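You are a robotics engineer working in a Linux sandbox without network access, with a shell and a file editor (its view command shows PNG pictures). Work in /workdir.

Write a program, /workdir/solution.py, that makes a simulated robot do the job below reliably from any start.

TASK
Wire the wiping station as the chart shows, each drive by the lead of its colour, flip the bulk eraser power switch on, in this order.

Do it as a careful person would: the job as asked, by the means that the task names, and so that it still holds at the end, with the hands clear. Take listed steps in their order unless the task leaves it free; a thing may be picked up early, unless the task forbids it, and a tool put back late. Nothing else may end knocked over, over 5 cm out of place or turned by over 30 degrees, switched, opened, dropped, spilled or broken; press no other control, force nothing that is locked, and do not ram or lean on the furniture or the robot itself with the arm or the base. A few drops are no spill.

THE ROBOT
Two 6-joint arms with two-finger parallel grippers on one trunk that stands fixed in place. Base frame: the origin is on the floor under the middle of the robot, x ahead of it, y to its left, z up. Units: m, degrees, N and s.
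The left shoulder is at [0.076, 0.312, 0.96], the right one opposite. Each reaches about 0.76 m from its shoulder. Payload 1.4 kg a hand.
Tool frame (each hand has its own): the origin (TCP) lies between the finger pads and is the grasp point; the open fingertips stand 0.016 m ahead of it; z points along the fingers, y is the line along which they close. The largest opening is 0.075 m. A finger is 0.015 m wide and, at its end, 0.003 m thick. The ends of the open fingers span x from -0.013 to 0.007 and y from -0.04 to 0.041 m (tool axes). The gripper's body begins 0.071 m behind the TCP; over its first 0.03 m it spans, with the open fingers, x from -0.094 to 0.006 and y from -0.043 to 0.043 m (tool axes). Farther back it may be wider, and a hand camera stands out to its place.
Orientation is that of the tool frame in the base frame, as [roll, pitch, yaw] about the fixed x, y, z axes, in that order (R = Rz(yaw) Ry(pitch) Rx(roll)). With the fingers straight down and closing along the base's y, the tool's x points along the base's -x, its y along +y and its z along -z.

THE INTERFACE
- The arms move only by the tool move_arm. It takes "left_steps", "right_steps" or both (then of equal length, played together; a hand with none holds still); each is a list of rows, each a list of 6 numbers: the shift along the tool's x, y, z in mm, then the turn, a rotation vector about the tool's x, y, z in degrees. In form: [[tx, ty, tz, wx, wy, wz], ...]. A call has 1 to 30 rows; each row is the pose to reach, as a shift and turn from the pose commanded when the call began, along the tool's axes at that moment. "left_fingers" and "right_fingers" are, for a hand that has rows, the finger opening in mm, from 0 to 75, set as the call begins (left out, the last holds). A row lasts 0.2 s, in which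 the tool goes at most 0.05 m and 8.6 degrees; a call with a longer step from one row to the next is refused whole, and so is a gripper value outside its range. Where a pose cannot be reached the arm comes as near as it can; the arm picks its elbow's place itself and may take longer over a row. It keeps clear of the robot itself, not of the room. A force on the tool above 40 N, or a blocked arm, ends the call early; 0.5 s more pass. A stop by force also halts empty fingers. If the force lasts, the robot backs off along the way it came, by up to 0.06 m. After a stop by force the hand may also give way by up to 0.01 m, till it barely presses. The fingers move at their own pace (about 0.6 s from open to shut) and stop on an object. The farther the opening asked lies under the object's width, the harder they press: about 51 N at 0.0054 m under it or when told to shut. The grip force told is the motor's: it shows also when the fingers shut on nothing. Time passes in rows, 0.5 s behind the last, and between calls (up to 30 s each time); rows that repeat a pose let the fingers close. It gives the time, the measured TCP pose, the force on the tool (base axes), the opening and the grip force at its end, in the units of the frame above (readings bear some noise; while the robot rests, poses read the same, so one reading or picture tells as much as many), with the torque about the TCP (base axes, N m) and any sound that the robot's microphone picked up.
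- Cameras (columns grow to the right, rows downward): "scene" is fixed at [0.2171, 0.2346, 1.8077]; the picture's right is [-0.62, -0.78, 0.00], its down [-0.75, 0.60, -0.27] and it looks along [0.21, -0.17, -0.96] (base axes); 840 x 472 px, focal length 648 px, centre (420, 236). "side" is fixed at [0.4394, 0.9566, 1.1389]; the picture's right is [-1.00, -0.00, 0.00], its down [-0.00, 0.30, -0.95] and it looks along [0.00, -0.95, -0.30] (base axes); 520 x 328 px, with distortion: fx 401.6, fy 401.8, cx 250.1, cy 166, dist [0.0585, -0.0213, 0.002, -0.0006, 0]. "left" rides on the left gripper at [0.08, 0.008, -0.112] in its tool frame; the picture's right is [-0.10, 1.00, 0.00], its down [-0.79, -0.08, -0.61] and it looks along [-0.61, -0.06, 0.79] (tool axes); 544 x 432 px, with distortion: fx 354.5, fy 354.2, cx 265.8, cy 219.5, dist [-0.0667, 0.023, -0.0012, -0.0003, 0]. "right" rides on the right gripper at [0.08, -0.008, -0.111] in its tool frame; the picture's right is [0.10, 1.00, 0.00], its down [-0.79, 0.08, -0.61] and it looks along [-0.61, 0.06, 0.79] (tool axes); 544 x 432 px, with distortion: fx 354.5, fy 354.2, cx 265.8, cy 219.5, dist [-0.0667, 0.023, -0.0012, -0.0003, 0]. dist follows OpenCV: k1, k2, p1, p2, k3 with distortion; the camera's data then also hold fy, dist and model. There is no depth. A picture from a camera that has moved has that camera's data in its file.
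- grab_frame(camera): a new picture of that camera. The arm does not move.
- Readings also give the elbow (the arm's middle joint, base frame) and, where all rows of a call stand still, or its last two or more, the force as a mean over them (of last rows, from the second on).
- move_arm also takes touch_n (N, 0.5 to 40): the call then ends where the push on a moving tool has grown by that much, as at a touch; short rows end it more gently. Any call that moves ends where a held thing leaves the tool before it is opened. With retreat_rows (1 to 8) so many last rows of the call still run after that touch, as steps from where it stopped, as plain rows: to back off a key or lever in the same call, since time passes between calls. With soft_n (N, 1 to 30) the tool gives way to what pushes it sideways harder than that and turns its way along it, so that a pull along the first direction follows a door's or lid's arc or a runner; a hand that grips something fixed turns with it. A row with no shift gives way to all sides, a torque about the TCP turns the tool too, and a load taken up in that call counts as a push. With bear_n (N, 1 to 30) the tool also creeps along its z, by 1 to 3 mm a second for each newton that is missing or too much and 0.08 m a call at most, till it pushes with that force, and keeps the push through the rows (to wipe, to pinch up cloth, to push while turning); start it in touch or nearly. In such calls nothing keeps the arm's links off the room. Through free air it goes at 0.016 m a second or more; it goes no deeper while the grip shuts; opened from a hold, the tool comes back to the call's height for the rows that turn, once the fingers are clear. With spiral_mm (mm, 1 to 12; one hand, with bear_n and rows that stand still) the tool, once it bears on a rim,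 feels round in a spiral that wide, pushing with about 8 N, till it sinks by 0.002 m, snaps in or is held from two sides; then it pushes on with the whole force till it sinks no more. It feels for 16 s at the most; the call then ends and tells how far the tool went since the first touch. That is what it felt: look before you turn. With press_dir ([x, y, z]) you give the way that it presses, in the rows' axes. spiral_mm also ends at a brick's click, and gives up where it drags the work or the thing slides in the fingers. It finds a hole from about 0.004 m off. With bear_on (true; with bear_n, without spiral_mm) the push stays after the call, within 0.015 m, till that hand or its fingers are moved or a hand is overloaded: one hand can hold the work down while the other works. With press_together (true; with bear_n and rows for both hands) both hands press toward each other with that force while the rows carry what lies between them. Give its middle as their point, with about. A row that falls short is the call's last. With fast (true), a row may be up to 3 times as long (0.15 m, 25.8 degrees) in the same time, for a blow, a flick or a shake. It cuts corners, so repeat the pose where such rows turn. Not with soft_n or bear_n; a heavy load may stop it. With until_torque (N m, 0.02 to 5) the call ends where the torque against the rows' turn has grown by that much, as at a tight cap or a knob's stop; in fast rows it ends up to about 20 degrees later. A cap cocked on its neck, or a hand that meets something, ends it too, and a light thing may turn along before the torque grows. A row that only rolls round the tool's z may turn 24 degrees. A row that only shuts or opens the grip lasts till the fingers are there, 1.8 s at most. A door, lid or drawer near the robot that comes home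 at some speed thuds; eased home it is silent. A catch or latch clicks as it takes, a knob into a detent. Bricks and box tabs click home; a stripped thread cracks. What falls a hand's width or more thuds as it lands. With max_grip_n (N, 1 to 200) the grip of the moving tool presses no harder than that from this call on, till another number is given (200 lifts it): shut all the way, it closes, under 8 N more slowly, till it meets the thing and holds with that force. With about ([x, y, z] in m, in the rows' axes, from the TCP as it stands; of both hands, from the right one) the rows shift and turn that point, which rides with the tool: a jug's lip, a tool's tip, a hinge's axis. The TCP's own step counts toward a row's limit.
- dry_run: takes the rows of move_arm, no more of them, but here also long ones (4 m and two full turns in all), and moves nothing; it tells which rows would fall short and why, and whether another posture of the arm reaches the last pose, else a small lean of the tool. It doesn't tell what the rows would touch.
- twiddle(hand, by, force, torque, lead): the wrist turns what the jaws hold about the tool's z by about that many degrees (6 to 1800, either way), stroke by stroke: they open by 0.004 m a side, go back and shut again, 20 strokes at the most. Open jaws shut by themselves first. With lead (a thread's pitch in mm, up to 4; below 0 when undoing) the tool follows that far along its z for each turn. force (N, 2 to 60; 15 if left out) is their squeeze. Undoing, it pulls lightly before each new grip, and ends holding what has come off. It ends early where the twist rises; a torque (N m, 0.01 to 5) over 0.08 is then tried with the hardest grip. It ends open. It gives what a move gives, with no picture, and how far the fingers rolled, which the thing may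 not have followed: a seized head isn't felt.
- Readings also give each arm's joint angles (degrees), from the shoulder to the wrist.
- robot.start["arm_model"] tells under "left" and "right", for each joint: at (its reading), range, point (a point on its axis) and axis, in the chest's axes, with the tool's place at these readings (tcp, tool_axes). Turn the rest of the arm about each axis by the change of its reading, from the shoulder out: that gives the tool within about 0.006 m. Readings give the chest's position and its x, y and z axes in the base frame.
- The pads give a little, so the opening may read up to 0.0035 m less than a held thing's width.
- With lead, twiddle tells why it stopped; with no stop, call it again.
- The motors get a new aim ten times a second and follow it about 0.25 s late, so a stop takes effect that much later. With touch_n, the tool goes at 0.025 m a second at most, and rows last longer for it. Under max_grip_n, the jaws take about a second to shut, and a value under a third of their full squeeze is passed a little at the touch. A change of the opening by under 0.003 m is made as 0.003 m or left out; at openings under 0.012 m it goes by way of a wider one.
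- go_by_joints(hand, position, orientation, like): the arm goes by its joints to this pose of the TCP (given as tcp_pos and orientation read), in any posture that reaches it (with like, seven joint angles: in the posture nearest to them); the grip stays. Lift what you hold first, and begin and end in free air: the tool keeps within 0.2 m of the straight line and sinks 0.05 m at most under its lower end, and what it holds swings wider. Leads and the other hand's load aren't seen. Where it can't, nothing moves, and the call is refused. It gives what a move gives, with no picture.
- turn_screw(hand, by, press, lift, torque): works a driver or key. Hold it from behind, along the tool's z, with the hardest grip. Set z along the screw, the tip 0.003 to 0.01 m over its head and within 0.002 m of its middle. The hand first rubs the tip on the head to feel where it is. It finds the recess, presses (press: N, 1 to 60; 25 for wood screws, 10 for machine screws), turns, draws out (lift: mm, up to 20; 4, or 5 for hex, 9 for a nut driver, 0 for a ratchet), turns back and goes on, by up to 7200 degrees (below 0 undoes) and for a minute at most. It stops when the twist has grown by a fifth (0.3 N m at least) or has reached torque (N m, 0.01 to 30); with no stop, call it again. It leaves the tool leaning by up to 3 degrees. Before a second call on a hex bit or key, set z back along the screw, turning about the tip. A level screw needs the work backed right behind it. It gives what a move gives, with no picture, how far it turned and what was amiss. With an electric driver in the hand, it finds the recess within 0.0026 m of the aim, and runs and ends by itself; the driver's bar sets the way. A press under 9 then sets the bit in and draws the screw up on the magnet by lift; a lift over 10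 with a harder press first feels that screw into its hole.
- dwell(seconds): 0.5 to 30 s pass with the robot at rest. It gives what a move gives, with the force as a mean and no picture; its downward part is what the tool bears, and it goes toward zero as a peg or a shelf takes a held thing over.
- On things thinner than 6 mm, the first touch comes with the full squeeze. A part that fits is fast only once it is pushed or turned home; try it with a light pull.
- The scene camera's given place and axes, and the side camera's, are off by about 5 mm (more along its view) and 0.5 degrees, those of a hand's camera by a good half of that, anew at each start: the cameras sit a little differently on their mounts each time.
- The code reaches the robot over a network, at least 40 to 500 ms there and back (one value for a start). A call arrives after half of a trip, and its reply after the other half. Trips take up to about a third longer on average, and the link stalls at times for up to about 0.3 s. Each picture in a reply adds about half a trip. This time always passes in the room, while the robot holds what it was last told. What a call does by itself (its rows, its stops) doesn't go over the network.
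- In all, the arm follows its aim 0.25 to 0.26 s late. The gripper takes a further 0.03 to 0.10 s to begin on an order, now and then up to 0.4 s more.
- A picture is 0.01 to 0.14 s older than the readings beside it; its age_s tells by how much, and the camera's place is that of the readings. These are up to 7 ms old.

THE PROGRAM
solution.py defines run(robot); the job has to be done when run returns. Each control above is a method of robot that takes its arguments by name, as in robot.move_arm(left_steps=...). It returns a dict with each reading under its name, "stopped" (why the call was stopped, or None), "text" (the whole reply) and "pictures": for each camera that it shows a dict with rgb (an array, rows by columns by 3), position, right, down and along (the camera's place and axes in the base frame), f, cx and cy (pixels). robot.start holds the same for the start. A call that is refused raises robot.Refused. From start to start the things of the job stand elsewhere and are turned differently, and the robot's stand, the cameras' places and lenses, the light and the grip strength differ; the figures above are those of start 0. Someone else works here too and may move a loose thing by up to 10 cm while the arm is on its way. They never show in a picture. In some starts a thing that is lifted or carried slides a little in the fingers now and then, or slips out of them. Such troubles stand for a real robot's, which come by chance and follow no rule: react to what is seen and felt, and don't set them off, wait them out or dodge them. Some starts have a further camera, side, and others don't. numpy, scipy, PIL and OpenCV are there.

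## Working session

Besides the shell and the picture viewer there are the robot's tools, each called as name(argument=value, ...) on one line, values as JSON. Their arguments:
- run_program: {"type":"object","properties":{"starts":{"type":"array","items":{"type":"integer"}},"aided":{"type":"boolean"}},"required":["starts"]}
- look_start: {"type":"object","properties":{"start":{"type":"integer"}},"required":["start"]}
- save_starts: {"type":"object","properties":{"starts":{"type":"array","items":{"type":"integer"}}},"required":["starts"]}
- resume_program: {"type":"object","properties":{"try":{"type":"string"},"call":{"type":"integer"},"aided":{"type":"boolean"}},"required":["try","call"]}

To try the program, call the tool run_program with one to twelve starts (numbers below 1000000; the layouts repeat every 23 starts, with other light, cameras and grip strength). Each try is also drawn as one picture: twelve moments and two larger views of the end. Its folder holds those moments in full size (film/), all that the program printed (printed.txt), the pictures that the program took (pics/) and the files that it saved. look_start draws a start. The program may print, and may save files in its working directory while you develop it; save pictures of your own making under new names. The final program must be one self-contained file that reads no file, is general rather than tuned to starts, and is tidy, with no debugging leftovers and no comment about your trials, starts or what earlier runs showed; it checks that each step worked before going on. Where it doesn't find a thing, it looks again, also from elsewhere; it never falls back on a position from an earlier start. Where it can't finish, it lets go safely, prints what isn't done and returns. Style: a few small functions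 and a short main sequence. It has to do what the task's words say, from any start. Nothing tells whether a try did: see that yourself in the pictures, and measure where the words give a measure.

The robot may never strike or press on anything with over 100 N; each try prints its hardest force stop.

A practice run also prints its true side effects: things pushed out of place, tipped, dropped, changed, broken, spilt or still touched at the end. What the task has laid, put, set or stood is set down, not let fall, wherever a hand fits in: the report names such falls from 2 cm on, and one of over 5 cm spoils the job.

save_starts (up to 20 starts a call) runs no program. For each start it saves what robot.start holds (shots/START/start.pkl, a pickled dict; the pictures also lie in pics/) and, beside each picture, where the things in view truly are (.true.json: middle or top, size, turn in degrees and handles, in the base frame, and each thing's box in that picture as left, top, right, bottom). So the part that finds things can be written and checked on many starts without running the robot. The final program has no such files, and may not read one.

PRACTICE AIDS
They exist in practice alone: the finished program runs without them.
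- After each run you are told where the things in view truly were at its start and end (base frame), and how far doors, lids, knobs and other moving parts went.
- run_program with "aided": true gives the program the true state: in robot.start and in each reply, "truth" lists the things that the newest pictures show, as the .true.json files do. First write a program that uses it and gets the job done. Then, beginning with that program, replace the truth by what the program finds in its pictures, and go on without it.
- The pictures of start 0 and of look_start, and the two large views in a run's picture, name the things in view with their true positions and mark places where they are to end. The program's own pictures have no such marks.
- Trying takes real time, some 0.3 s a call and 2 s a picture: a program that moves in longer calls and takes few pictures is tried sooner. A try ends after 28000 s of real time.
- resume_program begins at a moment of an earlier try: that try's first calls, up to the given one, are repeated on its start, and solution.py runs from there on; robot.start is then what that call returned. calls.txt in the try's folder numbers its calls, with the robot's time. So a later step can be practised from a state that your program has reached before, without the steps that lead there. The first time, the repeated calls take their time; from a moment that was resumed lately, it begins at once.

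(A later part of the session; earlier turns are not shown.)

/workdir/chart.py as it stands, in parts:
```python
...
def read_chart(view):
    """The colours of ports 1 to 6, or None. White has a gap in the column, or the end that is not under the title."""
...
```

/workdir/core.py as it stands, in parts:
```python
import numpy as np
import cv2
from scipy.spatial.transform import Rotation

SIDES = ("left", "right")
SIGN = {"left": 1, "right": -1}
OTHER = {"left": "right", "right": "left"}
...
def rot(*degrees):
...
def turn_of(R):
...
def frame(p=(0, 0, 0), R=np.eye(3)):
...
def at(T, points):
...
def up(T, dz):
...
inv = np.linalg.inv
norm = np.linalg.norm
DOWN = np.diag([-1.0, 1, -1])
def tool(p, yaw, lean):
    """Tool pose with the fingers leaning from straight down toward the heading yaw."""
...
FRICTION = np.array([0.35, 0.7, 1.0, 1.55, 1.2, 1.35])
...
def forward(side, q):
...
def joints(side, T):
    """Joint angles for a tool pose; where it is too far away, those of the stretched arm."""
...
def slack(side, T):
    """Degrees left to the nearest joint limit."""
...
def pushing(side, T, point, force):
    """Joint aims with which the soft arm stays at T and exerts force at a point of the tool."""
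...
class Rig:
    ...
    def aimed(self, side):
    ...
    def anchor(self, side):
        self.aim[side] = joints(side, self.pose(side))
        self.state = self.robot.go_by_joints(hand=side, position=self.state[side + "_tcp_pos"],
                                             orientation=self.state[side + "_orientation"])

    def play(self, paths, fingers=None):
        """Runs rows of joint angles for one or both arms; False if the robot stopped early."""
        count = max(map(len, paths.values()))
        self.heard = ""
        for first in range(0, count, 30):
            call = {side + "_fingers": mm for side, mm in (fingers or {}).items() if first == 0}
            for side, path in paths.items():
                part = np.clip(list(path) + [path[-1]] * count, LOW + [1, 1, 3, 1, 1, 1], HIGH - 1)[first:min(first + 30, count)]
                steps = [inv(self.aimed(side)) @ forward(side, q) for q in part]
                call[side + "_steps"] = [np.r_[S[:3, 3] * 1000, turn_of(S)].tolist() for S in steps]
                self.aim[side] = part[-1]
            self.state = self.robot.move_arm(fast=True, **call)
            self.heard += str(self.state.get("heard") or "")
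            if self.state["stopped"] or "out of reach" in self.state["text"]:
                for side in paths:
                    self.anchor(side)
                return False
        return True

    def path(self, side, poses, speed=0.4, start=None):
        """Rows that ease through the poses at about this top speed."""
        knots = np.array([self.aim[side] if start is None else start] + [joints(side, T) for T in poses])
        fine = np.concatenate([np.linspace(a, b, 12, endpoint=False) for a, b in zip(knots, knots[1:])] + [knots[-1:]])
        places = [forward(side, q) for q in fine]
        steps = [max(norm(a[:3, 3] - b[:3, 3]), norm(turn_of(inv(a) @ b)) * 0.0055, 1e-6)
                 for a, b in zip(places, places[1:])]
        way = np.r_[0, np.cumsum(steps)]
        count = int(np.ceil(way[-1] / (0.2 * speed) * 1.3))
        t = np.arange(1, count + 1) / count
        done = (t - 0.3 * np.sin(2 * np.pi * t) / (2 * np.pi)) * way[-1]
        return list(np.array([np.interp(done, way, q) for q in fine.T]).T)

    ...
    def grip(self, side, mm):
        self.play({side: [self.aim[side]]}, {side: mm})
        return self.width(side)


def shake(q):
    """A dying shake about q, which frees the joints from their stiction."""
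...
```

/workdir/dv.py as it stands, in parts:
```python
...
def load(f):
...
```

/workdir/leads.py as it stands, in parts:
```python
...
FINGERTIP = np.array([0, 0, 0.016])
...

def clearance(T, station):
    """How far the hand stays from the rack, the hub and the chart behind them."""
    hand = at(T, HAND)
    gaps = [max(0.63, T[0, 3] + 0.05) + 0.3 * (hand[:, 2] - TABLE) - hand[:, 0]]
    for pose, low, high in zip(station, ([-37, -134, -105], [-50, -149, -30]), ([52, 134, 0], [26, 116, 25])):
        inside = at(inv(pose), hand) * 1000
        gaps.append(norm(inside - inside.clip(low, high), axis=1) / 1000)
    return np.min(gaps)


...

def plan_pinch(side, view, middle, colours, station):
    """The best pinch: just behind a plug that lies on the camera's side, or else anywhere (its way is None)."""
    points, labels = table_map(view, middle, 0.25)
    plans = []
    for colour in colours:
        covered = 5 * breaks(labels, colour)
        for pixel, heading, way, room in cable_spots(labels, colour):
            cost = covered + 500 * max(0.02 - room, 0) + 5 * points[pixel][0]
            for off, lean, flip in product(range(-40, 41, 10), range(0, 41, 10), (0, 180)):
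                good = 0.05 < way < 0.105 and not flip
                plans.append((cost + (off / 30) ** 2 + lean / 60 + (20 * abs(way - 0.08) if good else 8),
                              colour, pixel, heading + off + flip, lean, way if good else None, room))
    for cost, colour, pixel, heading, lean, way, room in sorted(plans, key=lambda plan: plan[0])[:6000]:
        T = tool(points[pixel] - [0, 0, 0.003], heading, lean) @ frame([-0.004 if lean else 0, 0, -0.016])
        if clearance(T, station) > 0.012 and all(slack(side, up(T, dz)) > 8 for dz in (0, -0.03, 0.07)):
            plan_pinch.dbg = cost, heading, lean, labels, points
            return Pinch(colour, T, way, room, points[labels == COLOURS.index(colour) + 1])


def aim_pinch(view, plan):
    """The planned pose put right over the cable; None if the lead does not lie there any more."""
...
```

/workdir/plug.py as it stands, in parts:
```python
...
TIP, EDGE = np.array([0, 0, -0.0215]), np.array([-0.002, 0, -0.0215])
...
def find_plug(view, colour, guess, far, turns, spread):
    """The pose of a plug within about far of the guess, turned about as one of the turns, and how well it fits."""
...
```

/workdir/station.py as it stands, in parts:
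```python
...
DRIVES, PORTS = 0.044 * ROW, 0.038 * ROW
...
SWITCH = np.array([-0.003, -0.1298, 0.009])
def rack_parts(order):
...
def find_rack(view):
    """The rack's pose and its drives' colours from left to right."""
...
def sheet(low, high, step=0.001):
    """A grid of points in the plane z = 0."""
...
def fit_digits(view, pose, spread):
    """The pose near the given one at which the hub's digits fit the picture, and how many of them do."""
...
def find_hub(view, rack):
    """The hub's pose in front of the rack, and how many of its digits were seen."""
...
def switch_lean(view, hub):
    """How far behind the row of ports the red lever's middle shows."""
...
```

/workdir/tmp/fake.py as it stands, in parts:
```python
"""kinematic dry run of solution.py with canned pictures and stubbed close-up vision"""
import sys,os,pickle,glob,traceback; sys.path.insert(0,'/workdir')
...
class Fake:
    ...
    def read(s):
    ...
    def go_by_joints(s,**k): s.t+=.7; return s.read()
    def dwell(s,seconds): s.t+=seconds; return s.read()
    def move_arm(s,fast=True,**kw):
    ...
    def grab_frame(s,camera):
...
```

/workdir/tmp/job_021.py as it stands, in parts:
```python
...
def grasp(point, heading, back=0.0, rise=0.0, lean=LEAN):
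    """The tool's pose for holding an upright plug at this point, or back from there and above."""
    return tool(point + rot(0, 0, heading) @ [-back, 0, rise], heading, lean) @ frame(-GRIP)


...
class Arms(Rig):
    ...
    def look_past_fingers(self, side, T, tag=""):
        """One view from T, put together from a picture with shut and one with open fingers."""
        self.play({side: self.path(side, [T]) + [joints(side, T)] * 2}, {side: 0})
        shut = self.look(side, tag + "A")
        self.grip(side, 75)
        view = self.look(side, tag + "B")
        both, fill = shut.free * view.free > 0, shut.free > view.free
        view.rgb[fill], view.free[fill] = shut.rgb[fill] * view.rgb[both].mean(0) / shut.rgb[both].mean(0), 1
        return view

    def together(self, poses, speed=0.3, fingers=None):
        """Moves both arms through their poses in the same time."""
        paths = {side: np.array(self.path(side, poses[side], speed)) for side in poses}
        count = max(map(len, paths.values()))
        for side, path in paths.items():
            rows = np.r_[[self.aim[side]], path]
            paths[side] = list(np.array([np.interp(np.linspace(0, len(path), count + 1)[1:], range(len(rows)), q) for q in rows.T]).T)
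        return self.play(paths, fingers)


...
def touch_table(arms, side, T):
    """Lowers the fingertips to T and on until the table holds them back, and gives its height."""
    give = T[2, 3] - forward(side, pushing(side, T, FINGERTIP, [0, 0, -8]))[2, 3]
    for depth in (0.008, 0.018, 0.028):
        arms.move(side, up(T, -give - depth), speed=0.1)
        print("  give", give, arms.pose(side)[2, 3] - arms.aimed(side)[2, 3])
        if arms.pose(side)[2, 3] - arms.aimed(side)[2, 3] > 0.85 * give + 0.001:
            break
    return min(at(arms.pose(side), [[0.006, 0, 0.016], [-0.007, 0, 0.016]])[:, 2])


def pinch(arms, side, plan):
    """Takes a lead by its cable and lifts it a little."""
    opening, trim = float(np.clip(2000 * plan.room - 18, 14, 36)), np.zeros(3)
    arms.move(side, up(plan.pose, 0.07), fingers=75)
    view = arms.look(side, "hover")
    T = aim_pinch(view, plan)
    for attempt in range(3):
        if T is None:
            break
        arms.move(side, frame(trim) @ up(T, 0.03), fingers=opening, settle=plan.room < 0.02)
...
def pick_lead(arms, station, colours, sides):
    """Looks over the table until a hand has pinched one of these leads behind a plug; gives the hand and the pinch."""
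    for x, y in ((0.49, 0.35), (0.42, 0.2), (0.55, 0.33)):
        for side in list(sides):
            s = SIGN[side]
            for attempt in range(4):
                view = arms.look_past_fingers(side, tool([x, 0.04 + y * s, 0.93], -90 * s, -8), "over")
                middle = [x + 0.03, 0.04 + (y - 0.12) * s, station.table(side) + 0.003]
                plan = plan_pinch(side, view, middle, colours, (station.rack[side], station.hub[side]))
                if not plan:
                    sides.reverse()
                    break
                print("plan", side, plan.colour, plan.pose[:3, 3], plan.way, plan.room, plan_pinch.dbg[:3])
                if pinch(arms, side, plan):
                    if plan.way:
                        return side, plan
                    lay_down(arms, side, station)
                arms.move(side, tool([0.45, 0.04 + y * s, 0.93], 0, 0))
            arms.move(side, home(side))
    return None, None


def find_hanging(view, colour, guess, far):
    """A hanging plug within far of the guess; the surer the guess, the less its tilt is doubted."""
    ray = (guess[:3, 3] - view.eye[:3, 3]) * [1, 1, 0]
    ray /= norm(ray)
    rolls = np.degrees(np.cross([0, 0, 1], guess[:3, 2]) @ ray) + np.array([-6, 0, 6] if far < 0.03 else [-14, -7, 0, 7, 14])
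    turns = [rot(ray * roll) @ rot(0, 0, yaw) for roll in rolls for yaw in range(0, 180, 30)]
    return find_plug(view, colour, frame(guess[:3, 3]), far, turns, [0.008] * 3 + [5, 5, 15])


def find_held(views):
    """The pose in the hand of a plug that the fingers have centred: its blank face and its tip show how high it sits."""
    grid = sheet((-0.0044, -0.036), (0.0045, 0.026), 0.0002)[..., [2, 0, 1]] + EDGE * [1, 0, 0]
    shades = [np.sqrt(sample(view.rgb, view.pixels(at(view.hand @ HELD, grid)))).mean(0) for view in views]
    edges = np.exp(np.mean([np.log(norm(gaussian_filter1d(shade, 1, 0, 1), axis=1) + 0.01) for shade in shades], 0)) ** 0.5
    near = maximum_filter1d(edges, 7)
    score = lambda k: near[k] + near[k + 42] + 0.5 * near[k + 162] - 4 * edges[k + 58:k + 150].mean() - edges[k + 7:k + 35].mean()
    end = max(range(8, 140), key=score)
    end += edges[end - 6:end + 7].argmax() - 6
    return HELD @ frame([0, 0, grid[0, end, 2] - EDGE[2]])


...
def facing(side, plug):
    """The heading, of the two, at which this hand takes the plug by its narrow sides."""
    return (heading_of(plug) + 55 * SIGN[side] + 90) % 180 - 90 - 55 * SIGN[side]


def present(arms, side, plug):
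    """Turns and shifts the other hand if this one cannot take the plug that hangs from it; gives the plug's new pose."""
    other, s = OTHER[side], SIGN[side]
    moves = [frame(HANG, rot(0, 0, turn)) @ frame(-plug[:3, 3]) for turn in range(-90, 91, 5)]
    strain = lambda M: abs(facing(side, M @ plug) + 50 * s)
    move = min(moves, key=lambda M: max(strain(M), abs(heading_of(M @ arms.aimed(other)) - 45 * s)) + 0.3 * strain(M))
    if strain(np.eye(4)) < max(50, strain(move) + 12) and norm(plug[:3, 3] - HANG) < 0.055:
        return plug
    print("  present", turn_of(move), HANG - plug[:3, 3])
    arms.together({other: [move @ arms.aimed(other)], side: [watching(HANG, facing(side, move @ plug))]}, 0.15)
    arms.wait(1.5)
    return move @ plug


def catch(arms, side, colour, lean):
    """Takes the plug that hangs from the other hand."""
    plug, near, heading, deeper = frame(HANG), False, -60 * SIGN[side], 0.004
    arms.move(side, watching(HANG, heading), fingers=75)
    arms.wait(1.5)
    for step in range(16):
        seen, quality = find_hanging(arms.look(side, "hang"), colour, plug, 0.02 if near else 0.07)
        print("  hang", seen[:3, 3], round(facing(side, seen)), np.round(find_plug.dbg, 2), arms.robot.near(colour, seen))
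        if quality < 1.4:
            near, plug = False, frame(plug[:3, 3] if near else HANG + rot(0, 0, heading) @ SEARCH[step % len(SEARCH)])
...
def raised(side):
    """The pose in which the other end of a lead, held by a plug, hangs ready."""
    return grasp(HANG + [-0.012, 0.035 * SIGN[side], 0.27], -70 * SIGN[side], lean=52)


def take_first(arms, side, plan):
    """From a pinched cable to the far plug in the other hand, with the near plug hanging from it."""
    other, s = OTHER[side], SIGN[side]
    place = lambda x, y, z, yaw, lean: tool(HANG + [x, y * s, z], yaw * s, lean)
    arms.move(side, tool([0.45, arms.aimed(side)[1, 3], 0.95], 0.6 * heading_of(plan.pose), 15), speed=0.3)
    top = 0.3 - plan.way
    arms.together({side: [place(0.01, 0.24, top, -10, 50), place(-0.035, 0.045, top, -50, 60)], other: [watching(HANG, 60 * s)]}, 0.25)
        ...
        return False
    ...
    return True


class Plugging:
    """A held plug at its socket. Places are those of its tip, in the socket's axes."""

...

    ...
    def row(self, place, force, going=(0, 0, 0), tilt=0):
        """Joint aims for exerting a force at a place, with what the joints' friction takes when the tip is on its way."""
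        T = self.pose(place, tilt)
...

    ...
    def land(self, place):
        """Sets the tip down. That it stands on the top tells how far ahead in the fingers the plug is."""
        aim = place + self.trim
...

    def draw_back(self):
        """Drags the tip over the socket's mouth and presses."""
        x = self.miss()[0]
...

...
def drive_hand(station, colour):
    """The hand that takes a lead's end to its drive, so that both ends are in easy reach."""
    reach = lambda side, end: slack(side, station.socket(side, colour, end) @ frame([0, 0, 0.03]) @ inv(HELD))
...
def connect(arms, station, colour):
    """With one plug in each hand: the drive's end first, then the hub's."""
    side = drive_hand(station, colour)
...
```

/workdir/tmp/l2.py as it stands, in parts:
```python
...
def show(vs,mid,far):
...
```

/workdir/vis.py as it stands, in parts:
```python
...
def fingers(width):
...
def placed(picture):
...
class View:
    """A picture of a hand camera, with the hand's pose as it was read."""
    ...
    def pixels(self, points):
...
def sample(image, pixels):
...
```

```bash
cd /workdir && python3 - <<'EOF'
s=open('core.py').read()
s=s.replace("import numpy as np\nimport cv2\n","from contextlib import suppress\nimport numpy as np\nimport cv2\n")
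s=s.replace('''        self.aim[side] = joints(side, self.pose(side))
        self.state = self.robot.go_by_joints(hand=side, position=self.state[side + "_tcp_pos"],
                                             orientation=self.state[side + "_orientation"])
''','''        """Tells the arm to be where it is, so that its aim is known."""
        self.aim[side] = joints(side, self.pose(side))
        with suppress(self.robot.Refused):
            self.state = self.robot.go_by_joints(hand=side, position=self.state[side + "_tcp_pos"],
                                                 orientation=self.state[side + "_orientation"])
''')
s=s.replace('''            self.state = self.robot.move_arm(fast=True, **call)
            self.heard += str(self.state.get("heard") or "")
''','''            try:
                self.state = self.robot.move_arm(fast=True, **call)
            except self.robot.Refused:
                self.state = dict(self.state, stopped="refused", heard=None)
            self.heard += str(self.state.get("heard") or "")
''')
s=s.replace('''        self.heard = ""
        for first''','''        for first''')
s=s.replace('''    def path(self, side, poses, speed=0.4, start=None):''','''    def path(self, side, poses, speed=0.4):''')
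s=s.replace("[self.aim[side] if start is None else start]","[self.aim[side]]")
open('core.py','w').write(s)
for f in ('leads.py','plug.py','chart.py'):
    L=open(f).read().split('\n')
    open(f,'w').write('\n'.join(l+'  #D' if '.dbg' in l and not l.endswith('#D') else l for l in L))
EOF
cat > job.py <<'EOF'
from plug import *
from leads import *
from chart import *

GRIP = np.array([-0.0038, 0, 0.0117])
LEAN = 54
HANG = np.array([0.395, 0.03, 0.875])
SEARCH = np.array([[0, 0.04, 0], [0, -0.04, 0], [0, 0, 0.04], [0, 0, -0.03]])
PATIENCE = 2400


def heading_of(T):
    return np.degrees(np.arctan2(-T[0, 1], T[1, 1]))


def lean_of(T):
    return np.degrees(np.arccos(-T[2, 2]))


def grasp(point, heading, back=0.0, rise=0.0, lean=LEAN):
    """The tool's pose for holding an upright plug at this point, or back from there and above."""
    return tool(point + rot(0, 0, heading) @ [-back, 0, rise], heading, lean) @ frame(-GRIP)


HELD = inv(grasp(np.zeros(3), 0))


class Lost(Exception):
    """A hand has lost its end of the lead, or has to take it anew."""

    def __init__(self, side):
        self.side = side


class Arms(Rig):
    """The rig with its hand cameras, calibrated on the fingers, and with what the hands hold."""

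    def __init__(self, robot):
        self.state, self.mount, self.error, self.holds = robot.start, {}, {}, {}
        for side in SIDES:
            picture = robot.start["pictures"][side]
            self.mount[side] = inv(self.pose(side)) @ placed(picture)
            view = View(picture, self.mount[side])
            view.free[330:] = 0
            seen, _ = fit(view, fingers(self.width(side)), view.hand, [0.003, 0.003, 0.004, 0.3, 0.3, 0.3], (25, 8, 3))
            self.error[side] = inv(view.hand) @ seen
        super().__init__(robot)

    def play(self, paths, fingers=None):
        for side in fingers or {}:
            self.holds.pop(side, None)
        done = super().play(paths, fingers)
        for side, thing in list(self.holds.items()):
            if self.width(side) < {"cable": 0.0003, "plug": 0.013}[thing]:
                print("SLIPPED", side, thing, self.width(side))  #D
                del self.holds[side]
                raise Lost(side)
        return done

    def wait(self, seconds):
        self.state = self.robot.dwell(seconds=seconds)

    def lag(self, side):
        """How far the hand is held above its aim."""
        return self.pose(side)[2, 3] - self.aimed(side)[2, 3]

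    def look(self, side):
        picture = self.robot.grab_frame(camera=side)["pictures"][side]
        return View(picture, self.mount[side], self.error[side], self.width(side))

    def look_past_fingers(self, side, T):
        """One view from T, put together from a picture with shut and one with open fingers."""
        self.play({side: self.path(side, [T]) + [joints(side, T)] * 2}, {side: 0})
        shut = self.look(side)
        self.grip(side, 75)
        view = self.look(side)
        both, fill = shut.free * view.free > 0, shut.free > view.free
        view.rgb[fill], view.free[fill] = shut.rgb[fill] * view.rgb[both].mean(0) / shut.rgb[both].mean(0), 1
        return view

    def together(self, poses, speed=0.3):
        """Moves both arms through their poses in the same time."""
        paths = {side: np.array(self.path(side, poses[side], speed)) for side in poses}
        count = max(map(len, paths.values()))
        for side, path in paths.items():
            rows, times = np.r_[[self.aim[side]], path], np.linspace(0, len(path), count + 1)[1:]
            paths[side] = list(np.array([np.interp(times, range(len(rows)), q) for q in rows.T]).T)
        return self.play(paths)


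def home(side):
    return tool([0.3, 0.28 * SIGN[side], 1.04], 0, 30)


def leave_start(arms):
    """Brings both hands home, over whatever stands beside the table."""
    ways = {side: [home(side)] for side in SIDES}
    for side in SIDES:
        y = arms.pose(side)[1, 3]
        if abs(y) > 0.5:
            ways[side][:0] = tool([0.25, y, 1.13], 15 * SIGN[side], 55), up(home(side), 0.06)
    arms.together(ways, 0.4)


class Station:
    """The rack's pose as each arm reads it, the hub's pose beside it, what goes where, and what is plugged in."""

    def __init__(self):
        self.rack, self.hub, self.drives, self.ports, self.seated = {}, None, None, None, set()

    def survey(self, arms, side):
        for point in ((0.37, 0.04, 0.96), (0.35, 0.08, 0.97), (0.38, 0, 0.95), (0.36, 0.04, 1.0)):
            view = arms.look_past_fingers(side, tool(point, 0, 22))
            rack, order, quality = find_rack(view)
            hub, digits = find_hub(view, rack)
            print("survey", side, rack[:3, 3], turn_of(rack), order, quality, hub[:3, 3], turn_of(hub), digits)  #D
            if quality > 0.7 and digits >= 5:
                self.rack[side], self.hub, self.drives = rack, inv(rack) @ hub, order
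                break
        for y, yaw in np.array([(0.05, 0), (0.15, -10)]) * SIGN[side]:
            if not self.ports:
                self.ports = read_chart(arms.look_past_fingers(side, tool([0.43, y, 1.07], yaw, 40)))
                print("chart", self.ports)  #D
        arms.move(side, home(side))

    def table(self, side):
        return (self.rack[side] @ self.hub)[2, 3] - 0.029

    def socket(self, side, colour, end):
        if end == "drive":
            return self.rack[side] @ frame(DRIVES[self.drives.index(colour)])
        return self.rack[side] @ self.hub @ frame(PORTS[self.ports.index(colour)])

    def refit(self, side, view, end):
        """Corrects the arm's reading of the station from a close view of the drives, and of the hub's digits."""
        rack, quality = fit(view, rack_parts(self.drives), self.rack[side], [0.008] * 3 + [2] * 3, (40, 20, 8, 3))
        self.dbg = round(quality, 2)  #D
        if quality > 0.5:
            self.rack[side] = rack
        if end == "hub":
            spread = np.array([0.001, 0.0003, 0.002, 0.15, 0.15, 0.15]) if quality > 0.5 else [0.003] * 3 + [0.3] * 3
            self.rack[side] = fit_digits(view, self.rack[side] @ self.hub, spread)[0] @ inv(self.hub)


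def touch_table(arms, side, T):
    """Lowers the fingertips to T and on until the table holds them back, and gives its height."""
    give = T[2, 3] - forward(side, pushing(side, T, FINGERTIP, [0, 0, -8]))[2, 3]
    for depth in (0.008, 0.018, 0.028):
        arms.move(side, up(T, -give - depth), speed=0.1)
        if arms.lag(side) > 0.85 * give + 0.001:
            break
    return min(at(arms.pose(side), [[0.006, 0, 0.016], [-0.007, 0, 0.016]])[:, 2])


def pinch(arms, side, plan):
    """Takes a lead by its cable and lifts it a little."""
    opening, trim = float(np.clip(2000 * plan.room - 18, 14, 36)), np.zeros(3)
    arms.move(side, up(plan.pose, 0.07), fingers=75)
    view = arms.look(side)
    T = aim_pinch(view, plan)
    for attempt in range(3):
        if T is None:
            break
        arms.move(side, frame(trim) @ up(T, 0.03), fingers=opening, settle=plan.room < 0.02)
        height, now = touch_table(arms, side, frame(trim) @ T), arms.pose(side)
        T = aim_pinch(view, plan._replace(pose=up(T, height - at(T, FINGERTIP)[2])))
        if T is None:
            break
        off = at(inv(now), T[:3, 3])
        print("  touch", round(height, 4), "off", off, opening)  #D
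        if abs(off[1]) * 1000 > max(opening / 2 - 7, 3) and attempt < 2:
            trim += now[:3, 1] * off[1] * [0.8, 0.8, 0]
            arms.move(side, up(now, 0.02))
            continue
        arms.play({side: [joints(side, up(arms.aimed(side), -0.004))] * 3}, {side: 0})
        arms.move(side, up(now, 0.06), speed=0.15)
        print("  pinched", arms.width(side))  #D
        if 0.0003 < arms.width(side) < 0.0045:
            arms.holds[side] = "cable"
            return True
        arms.move(side, up(now, 0.01))
        arms.grip(side, opening)
        break
    arms.move(side, up(plan.pose, 0.07))
    return False


def lay_down(arms, side, station):
    """Lays what a hand may still hold on the table at its side."""
    print("LAY DOWN", side)  #D
    arms.holds.pop(side, None)
    s, now = SIGN[side], arms.aimed(side)
    high = tool([0.43, 0.04 + 0.33 * s, min(now[2, 3], 1.1)], 0, max(lean_of(now), 10))
    arms.move(side, high, tool([0.44, 0.04 + 0.24 * s, station.table(side) + 0.03], 0, 20), speed=0.2)
    arms.grip(side, 40)
    arms.move(side, up(arms.aimed(side), 0.1), home(side))


def pick_lead(arms, station, colours, sides):
    """Looks over the table until a hand has pinched one of these leads behind a plug; gives the hand and the pinch."""
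    for x, y in ((0.49, 0.35), (0.42, 0.2), (0.55, 0.33)):
        for side in list(sides):
            s = SIGN[side]
            for attempt in range(4):
                view = arms.look_past_fingers(side, tool([x, 0.04 + y * s, 0.93], -90 * s, -8))
                middle = [x + 0.03, 0.04 + (y - 0.12) * s, station.table(side) + 0.003]
                plan = plan_pinch(side, view, middle, colours, station.rack[side], station.rack[side] @ station.hub)
                if not plan:
                    sides.reverse()
                    break
                print("plan", side, plan.colour, plan.pose[:3, 3], plan.way, round(plan.room, 3), np.round(plan_pinch.dbg[:3], 1))  #D
                if pinch(arms, side, plan):
                    if plan.way:
                        return side, plan
                    lay_down(arms, side, station)
                arms.move(side, tool([0.45, 0.04 + y * s, 0.93], 0, 0))
            arms.move(side, home(side))
    return None, None


def find_hanging(view, colour, guess, far):
    """A hanging plug within far of the guess; the surer the guess, the less its tilt is doubted."""
    ray = (guess[:3, 3] - view.eye[:3, 3]) * [1, 1, 0]
    ray /= norm(ray)
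    rolls = np.degrees(np.cross([0, 0, 1], guess[:3, 2]) @ ray) + np.array([-6, 0, 6] if far < 0.03 else [-14, -7, 0, 7, 14])
    turns = [rot(ray * roll) @ rot(0, 0, yaw) for roll in rolls for yaw in range(0, 180, 30)]
    return find_plug(view, colour, frame(guess[:3, 3]), far, turns, [0.008] * 3 + [5, 5, 15])


def find_held(views):
    """The pose in the hand of a plug that the fingers have centred: its blank face and its tip show how high it sits."""
    grid = sheet((-0.0044, -0.036), (0.0045, 0.026), 0.0002)[..., [2, 0, 1]] + EDGE * [1, 0, 0]
    shades = [np.sqrt(sample(view.rgb, view.pixels(at(view.hand @ HELD, grid)))).mean(0) for view in views]
    edges = np.exp(np.mean([np.log(norm(gaussian_filter1d(shade, 1, 0, 1), axis=1) + 0.01) for shade in shades], 0)) ** 0.5
    near = maximum_filter1d(edges, 7)
    score = lambda k: near[k] + near[k + 42] + 0.5 * near[k + 162] - 4 * edges[k + 58:k + 150].mean() - edges[k + 7:k + 35].mean()
    end = max(range(8, 140), key=score)
    end += edges[end - 6:end + 7].argmax() - 6
    return HELD @ frame([0, 0, grid[0, end, 2] - EDGE[2]])


def watching(point, heading, near=False):
    return grasp(point, heading, *((0.04, 0.06) if near else (0.09, 0.09)), 45)


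def facing(side, plug):
    """The heading, of the two, at which this hand takes the plug by its narrow sides."""
    return (heading_of(plug) + 55 * SIGN[side] + 90) % 180 - 90 - 55 * SIGN[side]


def present(arms, side, plug):
    """Turns and shifts the other hand if this one cannot take the plug that hangs from it; gives the plug's new pose."""
    other, s = OTHER[side], SIGN[side]
    moves = [frame(HANG, rot(0, 0, turn)) @ frame(-plug[:3, 3]) for turn in range(-90, 91, 5)]
    strain = lambda M: abs(facing(side, M @ plug) + 50 * s)
    move = min(moves, key=lambda M: max(strain(M), abs(heading_of(M @ arms.aimed(other)) - 45 * s)) + 0.3 * strain(M))
    if strain(np.eye(4)) < max(50, strain(move) + 12) and norm(plug[:3, 3] - HANG) < 0.055:
        return plug
    print("  present", turn_of(move), HANG - plug[:3, 3])  #D
    arms.together({other: [move @ arms.aimed(other)], side: [watching(HANG, facing(side, move @ plug))]}, 0.15)
    arms.wait(1.5)
    return move @ plug


def spot(arms, side, colour):
    """The pose of the hanging plug, once two close looks agree on it; None if it does not show."""
    plug, near, heading, search = frame(HANG), False, -60 * SIGN[side], list(SEARCH)
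    arms.move(side, watching(HANG, heading), fingers=75)
    arms.wait(1)
    for look in range(10):
        seen, quality = find_hanging(arms.look(side), colour, plug, 0.02 if near else 0.07)
        print("  hang", seen[:3, 3], round(facing(side, seen)), round(180 - lean_of(seen)), np.round(find_plug.dbg, 2), arms.robot.near(colour, seen))  #D
        if quality > 1.4:
            steady = near and norm(seen[:3, 3] - plug[:3, 3]) < 0.005 and abs(facing(side, seen) - heading) < 10
            plug = present(arms, side, seen)
            near, heading = plug is seen, facing(side, plug)
            if steady and near:
                return plug
            turn = np.linspace(heading_of(arms.aimed(side)), heading, 5)[1:]
            arms.move(side, *[watching(plug[:3, 3], h, near) for h in turn])
        elif search:
            near, plug = False, frame(plug[:3, 3] if near else HANG + rot(0, 0, heading) @ search.pop(0))
            arms.move(side, watching(plug[:3, 3], heading))
        else:
            break


def comb(arms, side, point):
    """Straightens a hanging cable: the fingers close loosely round it and slide down until they pull on its plug."""
    fork = lambda z: tool(np.r_[point[:2], HANG[2] + z], -60 * SIGN[side], 78) @ frame([0, 0, 0.02])
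    arms.move(side, fork(0.08), fingers=75, speed=0.2)
    arms.grip(side, 6)
    for z in (-0.005, -0.02, -0.035):
        arms.move(side, fork(z), speed=0.12)
        print("  comb", z, round(arms.lag(side), 4), round(arms.lag(OTHER[side]), 4), arms.width(side))  #D
        if arms.lag(side) > 0.01:
            break
    arms.look(side)  #D
    arms.move(side, fork(0.04), speed=0.12)
    arms.grip(side, 75)


def catch(arms, side, colour):
    """Takes the plug that hangs from the other hand."""
    for attempt in range(5):
        plug, width = spot(arms, side, colour), 0
        point = HANG if plug is None else plug[:3, 3]
        if plug is not None and lean_of(plug) > 164 - 3 * attempt:
            arms.move(side, grasp(point, facing(side, plug), -0.004, 0.003, LEAN + 2), fingers=50, speed=0.2, settle=True)
            width = arms.grip(side, 0)
            view = arms.look(side)  #D
            print("CAUGHT", width, round((inv(HELD) @ find_held([view]))[2, 3] * 1000, 1), arms.robot.near(colour, view.hand @ HELD))  #D
            if 0.0156 < width < 0.0165 + 0.0001 * attempt:
                arms.holds[side] = "plug"
                return True
            arms.grip(side, 60)
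            arms.move(side, watching(point, facing(side, plug), True), fingers=75)
        if not 0.015 < width < 0.02:
            comb(arms, side, point)
    return False


def raised(side):
    """The pose in which the other end of a lead, held by a plug, hangs ready."""
    return grasp(HANG + [0.003, 0.035 * SIGN[side], 0.285], -70 * SIGN[side])


def ready(side):
    return grasp(HANG + [0.02, 0.09 * SIGN[side], 0.14], -30 * SIGN[side])


def hand_over(arms, side, plan):
    """From a pinched cable to the far plug in the other hand, with the near plug hanging from it."""
    other, s = OTHER[side], SIGN[side]
    place = lambda x, y, z, yaw, lean: tool(HANG + [x, y * s, z], yaw * s, lean)
    arms.move(side, tool([0.45, arms.aimed(side)[1, 3], 0.95], 0.6 * heading_of(plan.pose), 15), speed=0.3)
    top = 0.305 - plan.way
    arms.together({side: [place(0.01, 0.24, top, -10, 50), place(-0.035, 0.035, top, -50, 60)], other: [watching(HANG, 60 * s)]}, 0.25)
    if not catch(arms, other, plan.colour):
        return False
    arms.together({side: [place(0, 0.11, 0.15, -60, 60), place(-0.008, 0.012, plan.way + 0.005, -60, 78)],
                   other: [place(0, -0.08, 0.13, 70, 54), raised(other)]}, 0.2)
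    comb(arms, side, HANG)
    return True


class Plugging:
    """A held plug at its socket. Places are those of its tip, in the socket's axes."""

    def __init__(self, arms, side, station, colour, end):
        self.arms, self.side, self.station, self.target = arms, side, station, (colour, end)
        self.held, self.socket = HELD, station.socket(side, colour, end)
        self.trim, self.depths = np.zeros(3), []

    def pose(self, place, tilt=0):
        return self.socket @ frame(place, rot(0, tilt, 0)) @ frame(-TIP) @ inv(self.held)

    def place(self):
        return at(inv(self.socket) @ self.arms.pose(self.side) @ self.held, TIP)

    def row(self, place, force, going=(0, 0, 0), tilt=0):
        """Joint aims for exerting a force at a place, with what the joints' friction takes when the tip is on its way."""
        T = self.pose(place, tilt)
        way = joints(self.side, self.pose(place + 0.001 * np.array(going), tilt)) - joints(self.side, T)
        return pushing(self.side, T, at(self.held, TIP), self.socket[:3, :3] @ force) + FRICTION * np.tanh(way / 0.03)

    def look(self):
        view = self.arms.look(self.side)
        self.station.refit(self.side, view, self.target[1])
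        self.seen = inv(self.station.socket(self.side, *self.target)) @ view.hand
        print("  ", *self.target, self.arms.robot.tag, "q", self.station.dbg, "miss", (self.miss() * 1000).round(1), turn_of(self.seen @ self.held).round(1), self.arms.heard, self.arms.robot.near(self.target[0], view.hand @ self.held))  #D
        return view

    def miss(self):
        return at(self.seen @ self.held, TIP)

    def approach(self, *places):
        """Looks at the socket from these places, and gives the views."""
        views = []
        for place in places:
            self.arms.move(self.side, self.pose(place), speed=0.25)
            views.append(self.look())
            self.socket = self.station.socket(self.side, *self.target)
        return views

    def gauge(self, aside):
        views = self.approach((-0.04, 8 * aside, 0.035 + 8 * aside), (0.004, 0, 0.016 + 5 * aside))
        self.held = self.gauged = find_held(views)
        self.depths = []
        print("   held", (inv(HELD) @ self.held)[2, 3] * 1000, self.arms.width(self.side))  #D

    def land(self, place):
        """Sets the tip down. That it stands on the top tells how far ahead in the fingers the plug is."""
        aim = place + self.trim
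        hover = self.arms.path(self.side, [self.pose(aim + [0, 0, 0.006])], 0.15)
        self.arms.play({self.side: hover + shake(hover[-1]) + [self.row(aim, [0, 0, -f], (0, 0, -1)) for f in (0, 2, 4, 4)]})
        before = at(self.held, TIP)
        view = self.look()
        edge = at(self.gauged, EDGE)
        ray = (edge - at(inv(view.hand), view.eye[:3, 3])) * [1, 0, 1]
        self.depths.append(np.clip(-at(self.seen, edge)[2] / (self.seen[2, :3] @ ray), -0.04, 0.06))
        self.held = frame(ray * np.median(self.depths + [max(self.depths)])) @ self.gauged
        self.landed = aim + self.seen[:3, :3] @ (at(self.held, TIP) - before)
        self.trim = self.trim + (place - self.miss() + self.landed - aim) * [1, 1, 0] * (0.9 if len(self.depths) == 1 else 0.6)
        print("      depths", np.round(self.depths, 3) * 150, "miss", (self.miss() * 1000).round(1))  #D

    def draw_back(self):
        """Drags the tip over the socket's mouth and presses."""
        x = self.miss()[0]
        rows = [self.row(self.landed - [way, 0, 0], [-3.6, 0, -4], (-1, 0, 0)) for way in np.linspace(0, x + 0.007, 8)]
        presses = ((0.005, 7), (0.002, 10), (0, 10), (0, 10), (0, 4))
        self.arms.play({self.side: rows + [self.row(self.landed - [x + way, 0, 0], [0, 0, -f], (0, 0, -1)) for way, f in presses]})
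        self.look()

    def enter(self, aside):
        """Sets the plug down behind the socket and draws it back until it drops in."""
        self.gauge(aside)
        for attempt in range(4):
            self.land(np.array([0.005, aside, 0]))
            x, y, z = self.miss()
            if z > -0.0017 and abs(y - aside) < 0.0012 and 0 < x < 0.01:
                self.draw_back()
            if self.miss()[2] < -0.0017:
                return True
        return False

    def grip_higher(self):
        """Moves the fingers up the entered plug, so that their tips do not hold it off the socket."""
        arms, side, now = self.arms, self.side, self.arms.pose(self.side)
        arms.play({side: [joints(side, now)]}, {side: 26})
        arms.move(side, up(now, 0.007), settle=True)
        self.held = inv(arms.pose(side)) @ now @ self.held
        arms.grip(side, 0)
        arms.holds[side] = "plug"

    def seat(self):
        """Pushes the entered plug home, rocking it, until it snaps in."""
        steps = ((0.5, 0), (1, 0), (1, 0), (1, 4), (1, 4), (1, -4), (1, -4), (0.5, 0), (0, 0), (0, 0))
        for force in (17, 22, 26, 28):
            if "snap" in self.arms.heard or self.miss()[2] > -0.0015:
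                break
            if force == 26 and self.miss()[2] < -0.004 and (inv(HELD) @ self.held)[2, 3] > 0:
                self.grip_higher()
            place = self.place() - [0, 0, 0.002]
            self.arms.play({self.side: [self.row(place, [0, 0, -share * force], tilt=tilt) for share, tilt in steps]})
            print("SEAT", force, self.arms.heard)  #D
            self.look()
        return "snap" in self.arms.heard

    def pull_out(self):
        """Draws the plug out of the socket; False if it is fast."""
        for force in (8, 18, 27):
            place = self.place()
            steps = ((0, 0.5), (0, 1), (0, 1), (0, 1), (0.01, 0.5), (0.025, 0))
            self.arms.play({self.side: [self.row(place + [0, 0, z], [0, 0, share * force]) for z, share in steps]})
            print("PULL", force, self.place() - place, self.arms.heard)  #D
            if self.place()[2] > place[2] + 0.014:
                return True
        self.arms.move(self.side, self.pose(place))
        return False

    def leave(self):
        self.arms.play({self.side: [joints(self.side, self.arms.pose(self.side))]}, {self.side: 32})
        self.arms.move(self.side, self.pose((-0.035, 0, 0.002)), self.pose((-0.08, 0, 0.035)), home(self.side), speed=0.3)


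def plug_in(arms, side, station, colour, end):
    """Puts the held plug into its socket and lets go of it."""
    plug, arms.heard = Plugging(arms, side, station, colour, end), ""
    for aside in (0, 0.0007, -0.0007):
        if plug.enter(aside) and (plug.seat() or not plug.pull_out()):
            station.seated.add((colour, end))
            return plug.leave()
    raise Lost(side)


def unplug(arms, side, station, colour):
    """Takes a lead's plug out of its drive again."""
    print("UNPLUG", side, colour)  #D
    plug = Plugging(arms, side, station, colour, "drive")
    arms.move(side, plug.pose((-0.08, 0, 0.035)), fingers=36)
    plug.approach((-0.04, 0, 0.015), (-0.025, 0, 0))
    arms.move(side, plug.pose((0.002, 0, -0.006)), speed=0.15, settle=True)
    if 0.015 < arms.grip(side, 0) < 0.0175 and plug.pull_out():
        arms.holds[side] = "plug"
        station.seated.remove((colour, "drive"))
    else:
        plug.leave()


def drive_hand(station, colour):
    """The hand that takes a lead's end to its drive, so that both ends are in easy reach."""
    reach = lambda side, end: slack(side, station.socket(side, colour, end) @ frame([0, 0, 0.03]) @ inv(HELD))
    return max(SIDES, key=lambda side: min(reach(side, "drive"), reach(OTHER[side], "hub")))


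def connect(arms, station, colour):
    """With one plug in each hand: the drive's end first, then the hub's."""
    side = drive_hand(station, colour)
    other, s = OTHER[side], SIGN[side]
    drive, port = station.socket(side, colour, "drive")[:3, 3], station.socket(other, colour, "hub")[:3, 3]
    arms.together({side: [ready(side), grasp(drive + [-0.08, 0, 0.11], 0)],
                   other: [ready(other), grasp(drive + [-0.08, -0.17 * s, 0.14], 30 * s, lean=40)]}, 0.25)
    plug_in(arms, side, station, colour, "drive")
    arms.move(other, grasp(port + [-0.07, 0, 0.13], 0), speed=0.25)
    plug_in(arms, other, station, colour, "hub")


def hang_again(arms, station, colour, side):
    """Lets this hand's end of the lead hang from the other hand once more; False if that hand has no plug."""
    other = OTHER[side]
    print("HANG AGAIN", side, arms.holds)  #D
    if side not in arms.holds:
        arms.grip(side, 40)
    if (colour, "drive") in station.seated:
        arms.move(side, up(arms.aimed(side), 0.04), ready(side))
        unplug(arms, other, station, colour)
    if arms.holds.get(other) != "plug":
        return False
    arms.together({k: [up(arms.aimed(k), 0.04), ready(k)] for k in SIDES}, 0.2)
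    arms.together({other: [raised(other)], side: [grasp(HANG, -60 * SIGN[side], 0, 0.02) if side in arms.holds else watching(HANG, -60 * SIGN[side])]}, 0.2)
    arms.grip(side, 75)
    comb(arms, side, HANG)
    return True


def wire(arms, station, side, plan):
    """From a pinched lead to both its ends in their sockets; where that fails, the lead is laid on the table again."""
    for attempt in range(4):
        try:
            hanging = hang_again(arms, station, plan.colour, side) if attempt else hand_over(arms, side, plan)
            if not (hanging and catch(arms, side, plan.colour)):
                break
            arms.robot.check("both", arms, station, plan.colour, side)  #D
            return connect(arms, station, plan.colour)
        except Lost as lost:
            side = lost.side
    let_go(arms, station)


def let_go(arms, station):
    """Frees both hands, of which the last lays down what it holds."""
    order, arms.holds = sorted(SIDES, key=lambda side: (side in arms.holds, arms.width(side) < 0.02)), {}
    arms.grip(order[0], 60)
    arms.move(order[0], arms.aimed(order[0]) @ frame([0, 0, -0.05]), home(order[0]))
    lay_down(arms, order[1], station)


def switch_on(arms, station):
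    """Pushes the lever away from the robot, and looks whether it leans that way."""
    side = "right"
    hub = lambda: station.rack[side] @ station.hub
    aim = lambda x, z=0.007: hub() @ tool(SWITCH + [x, 0, z], 0, 50) @ frame(-FINGERTIP)
    for force in (12, 18, 26):
        arms.move(side, aim(-0.06, 0.1), aim(-0.04, 0.02), fingers=0)
        station.refit(side, arms.look(side), "hub")
        arms.move(side, aim(-0.022), settle=True)
        arms.heard = ""  #D
        push = lambda share: pushing(side, aim(-0.008), FINGERTIP, hub()[:3, :3] @ [share * force, 0, -0.2 * share * force])
        arms.play({side: [push(share) for share in (0, 0.25, 0.5, 0.75, 1, 1, 1, 0.5, 0)]})
        arms.look(side)  #D
        arms.move(side, aim(-0.04, 0.025), aim(-0.06, 0.1))
        view = arms.look_past_fingers(side, tool([0.37, 0, 0.97], 0, 22))
        station.refit(side, view, "hub")
        print("SWITCH", force, arms.heard, station.dbg, switch_lean(view, hub()))  #D
        if switch_lean(view, hub()) > 0:
            break
    arms.move(side, home(side))
    return switch_lean(view, hub()) > 0


def run(robot):
    arms, station, sides = Arms(robot), Station(), list(SIDES)
    sides = sides[::robot.first]  #D
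    leave_start(arms)
    for side in SIDES:
        station.survey(arms, side)
    if len(station.rack) < 2 or not station.ports:
        return print("Nothing done: the station or its chart was not found.")
    todo = lambda: [colour for colour in station.ports if (colour, "hub") not in station.seated]
    while todo() and arms.state["t"] < PATIENCE:
        side, plan = pick_lead(arms, station, todo(), sides)
        if not plan:
            break
        wire(arms, station, side, plan)
        robot.grab_frame(camera="scene"), robot.check("done", arms, station, plan.colour, side)  #D
    if todo():
        print("Not done: the leads", ", ".join(todo()), "are not wired, and the switch is still off.")
    elif not switch_on(arms, station):
        print("Not done: all leads are wired, but the switch is still off.")
EOF
python3 - <<'EOF'
s=open('/workdir/leads.py').read()
s=s.replace("def clearance(T, station):","def clearance(T, rack, hub):").replace("zip(station, (","zip((rack, hub), (")
s=s.replace("def plan_pinch(side, view, middle, colours, station):","def plan_pinch(side, view, middle, colours, rack, hub):").replace("clearance(T, station) >","clearance(T, rack, hub) >")
open('/workdir/leads.py','w').write(s)
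EOF
cat > devx.py <<'EOF'
import sys, os, pickle, time
np.set_printoptions(precision=4, suppress=True, linewidth=170)
class Rec:
    """wraps the robot: records replies, logs calls"""
    def __init__(s,robot,verbose=True):
        s.r=robot; s.start=robot.start; s.Refused=robot.Refused; s.last=robot.start; s.n=0; s.t0=time.time(); s.verbose=verbose; s.tag=''; s.truth=[]
        s.f=open('rec.pkl','wb'); pickle.dump(('start',{},robot.start),s.f)
        n=os.getcwd().split('start')[-1]; s.first=1-2*(int(n)%2) if n.isdigit() else 1
    def __getattr__(s,name):
        def call(**k):
            f,names=sys._getframe(1),[]
            while f: names.append(f.f_code.co_name); f=f.f_back
            where=[n for n in names if n not in('look','look_past_fingers','approach','play','move','grip','together','wait','anchor')][0]
            try: r=getattr(s.r,name)(**k)
            except s.Refused as e: print('REFUSED',name,where,str(e)[:200]); raise
            s.n+=1
            pickle.dump((name,k,{a:b for a,b in r.items() if a!='pictures'}),s.f); s.f.flush()
            if 'left_tcp_pos' in r:
                s.last=r
                hs=[h for h in ('left','right') if h+'_steps' in k or k.get('hand')==h]
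                if s.verbose: print(f"  #{s.n} {name[:4]} t={r['t']} ({time.time()-s.t0:.0f}s)",*[f"{h[0]}:{r[h+'_tcp_pos']} w={r[h+'_grip_width']} F={r[h+'_ft_force']}" for h in hs],where,r['stopped'] or '',r.get('heard') or '')
                if r['stopped'] or r.get('heard') not in(None,'','snap','click'): print('EVENT',s.n,where,r['stopped'],r.get('heard'))
            if name=='grab_frame':
                tr=r.get('truth') or []; s.truth=tr['things'] if isinstance(tr,dict) else tr
                s.tag=f"{s.n:03d}_{k['camera'][0]}{where}"+('' if 'look_past_fingers' not in names else 'A' if s.last[k['camera']+'_grip_width']<.03 else 'B')
                pickle.dump(dict(r,last={a:b for a,b in s.last.items() if a!='pictures'},tag=s.tag),open(f"p{s.tag}.pkl",'wb'))
            return r
        return call
    def near(s,col,T):
        P=[t for t in s.truth if t['name']==col+' drive plug']
        if not P: return ''
        t=min(P,key=lambda t:np.linalg.norm(t['centre']-T[:3,3])); return f"TRUE {t['centre']} y{(t['yaw']-90+90)%180-90:.0f} t{t['tilt']}"
    def check(s,name,arms,*rest):
        print('CHECK',name,s.n,arms.state['t']); pickle.dump(({k:v for k,v in arms.__dict__.items() if k not in('robot','state')},[dict(vars(x)) if isinstance(x,Station) else x for x in rest]),open(f'c{s.n:03d}_{name}.pkl','wb'))
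def restore(rb,f):
    d,rest=pickle.load(open(f,'rb')); a=Arms.__new__(Arms); a.__dict__.update(d); a.robot=rb; a.state=rb.start
    st=Station(); st.__dict__.update(rest[0]); return (a,st,*rest[1:])
job_run=run
def run(robot):
    if not os.environ.get('FAKE'): sys.stdout=open('log.txt','w',buffering=1)
    job_run(Rec(robot,not os.environ.get('FAKE')))
EOF
cat > build.py <<'EOF'
"""build.py dbg|clean [extra.py] -> solution.py"""
import sys,re
mode=sys.argv[1]; head=[]; body=[]
for m in ('core','vis','station','leads','plug','chart','job'):
    L=[]
    for l in open(m+'.py').read().split('\n'):
        if re.match(r'from (core|vis|station|leads|plug|chart) import',l): continue
        if re.match(r'(from|import) ',l): head.append(l); continue
        if l.endswith('#D') and mode=='clean': continue
        L.append(l)
    body.append('\n'.join(L).strip('\n'))
std=sorted(l for l in set(head) if re.search('collections|contextlib|itertools',l)); third=sorted(set(head)-set(std),key=lambda l:(l[0]=='f',l))
out=open('head.txt').read()+'\n'.join(std)+'\n\n'+'\n'.join(third)+'\n\n'+'\n\n\n'.join(body)+'\n'
if mode!='clean': out+='\n'+open('devx.py').read()
for f in sys.argv[2:]: out+='\n'+open(f).read()
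open('solution.py','w').write(out); print(len(out.split('\n')),'lines')
EOF
echo '"""Wires the wiping station as its chart shows, then flips the eraser'"'"'s power switch on."""' > head.txt
python3 build.py dbg
```

```text
1208 lines
```

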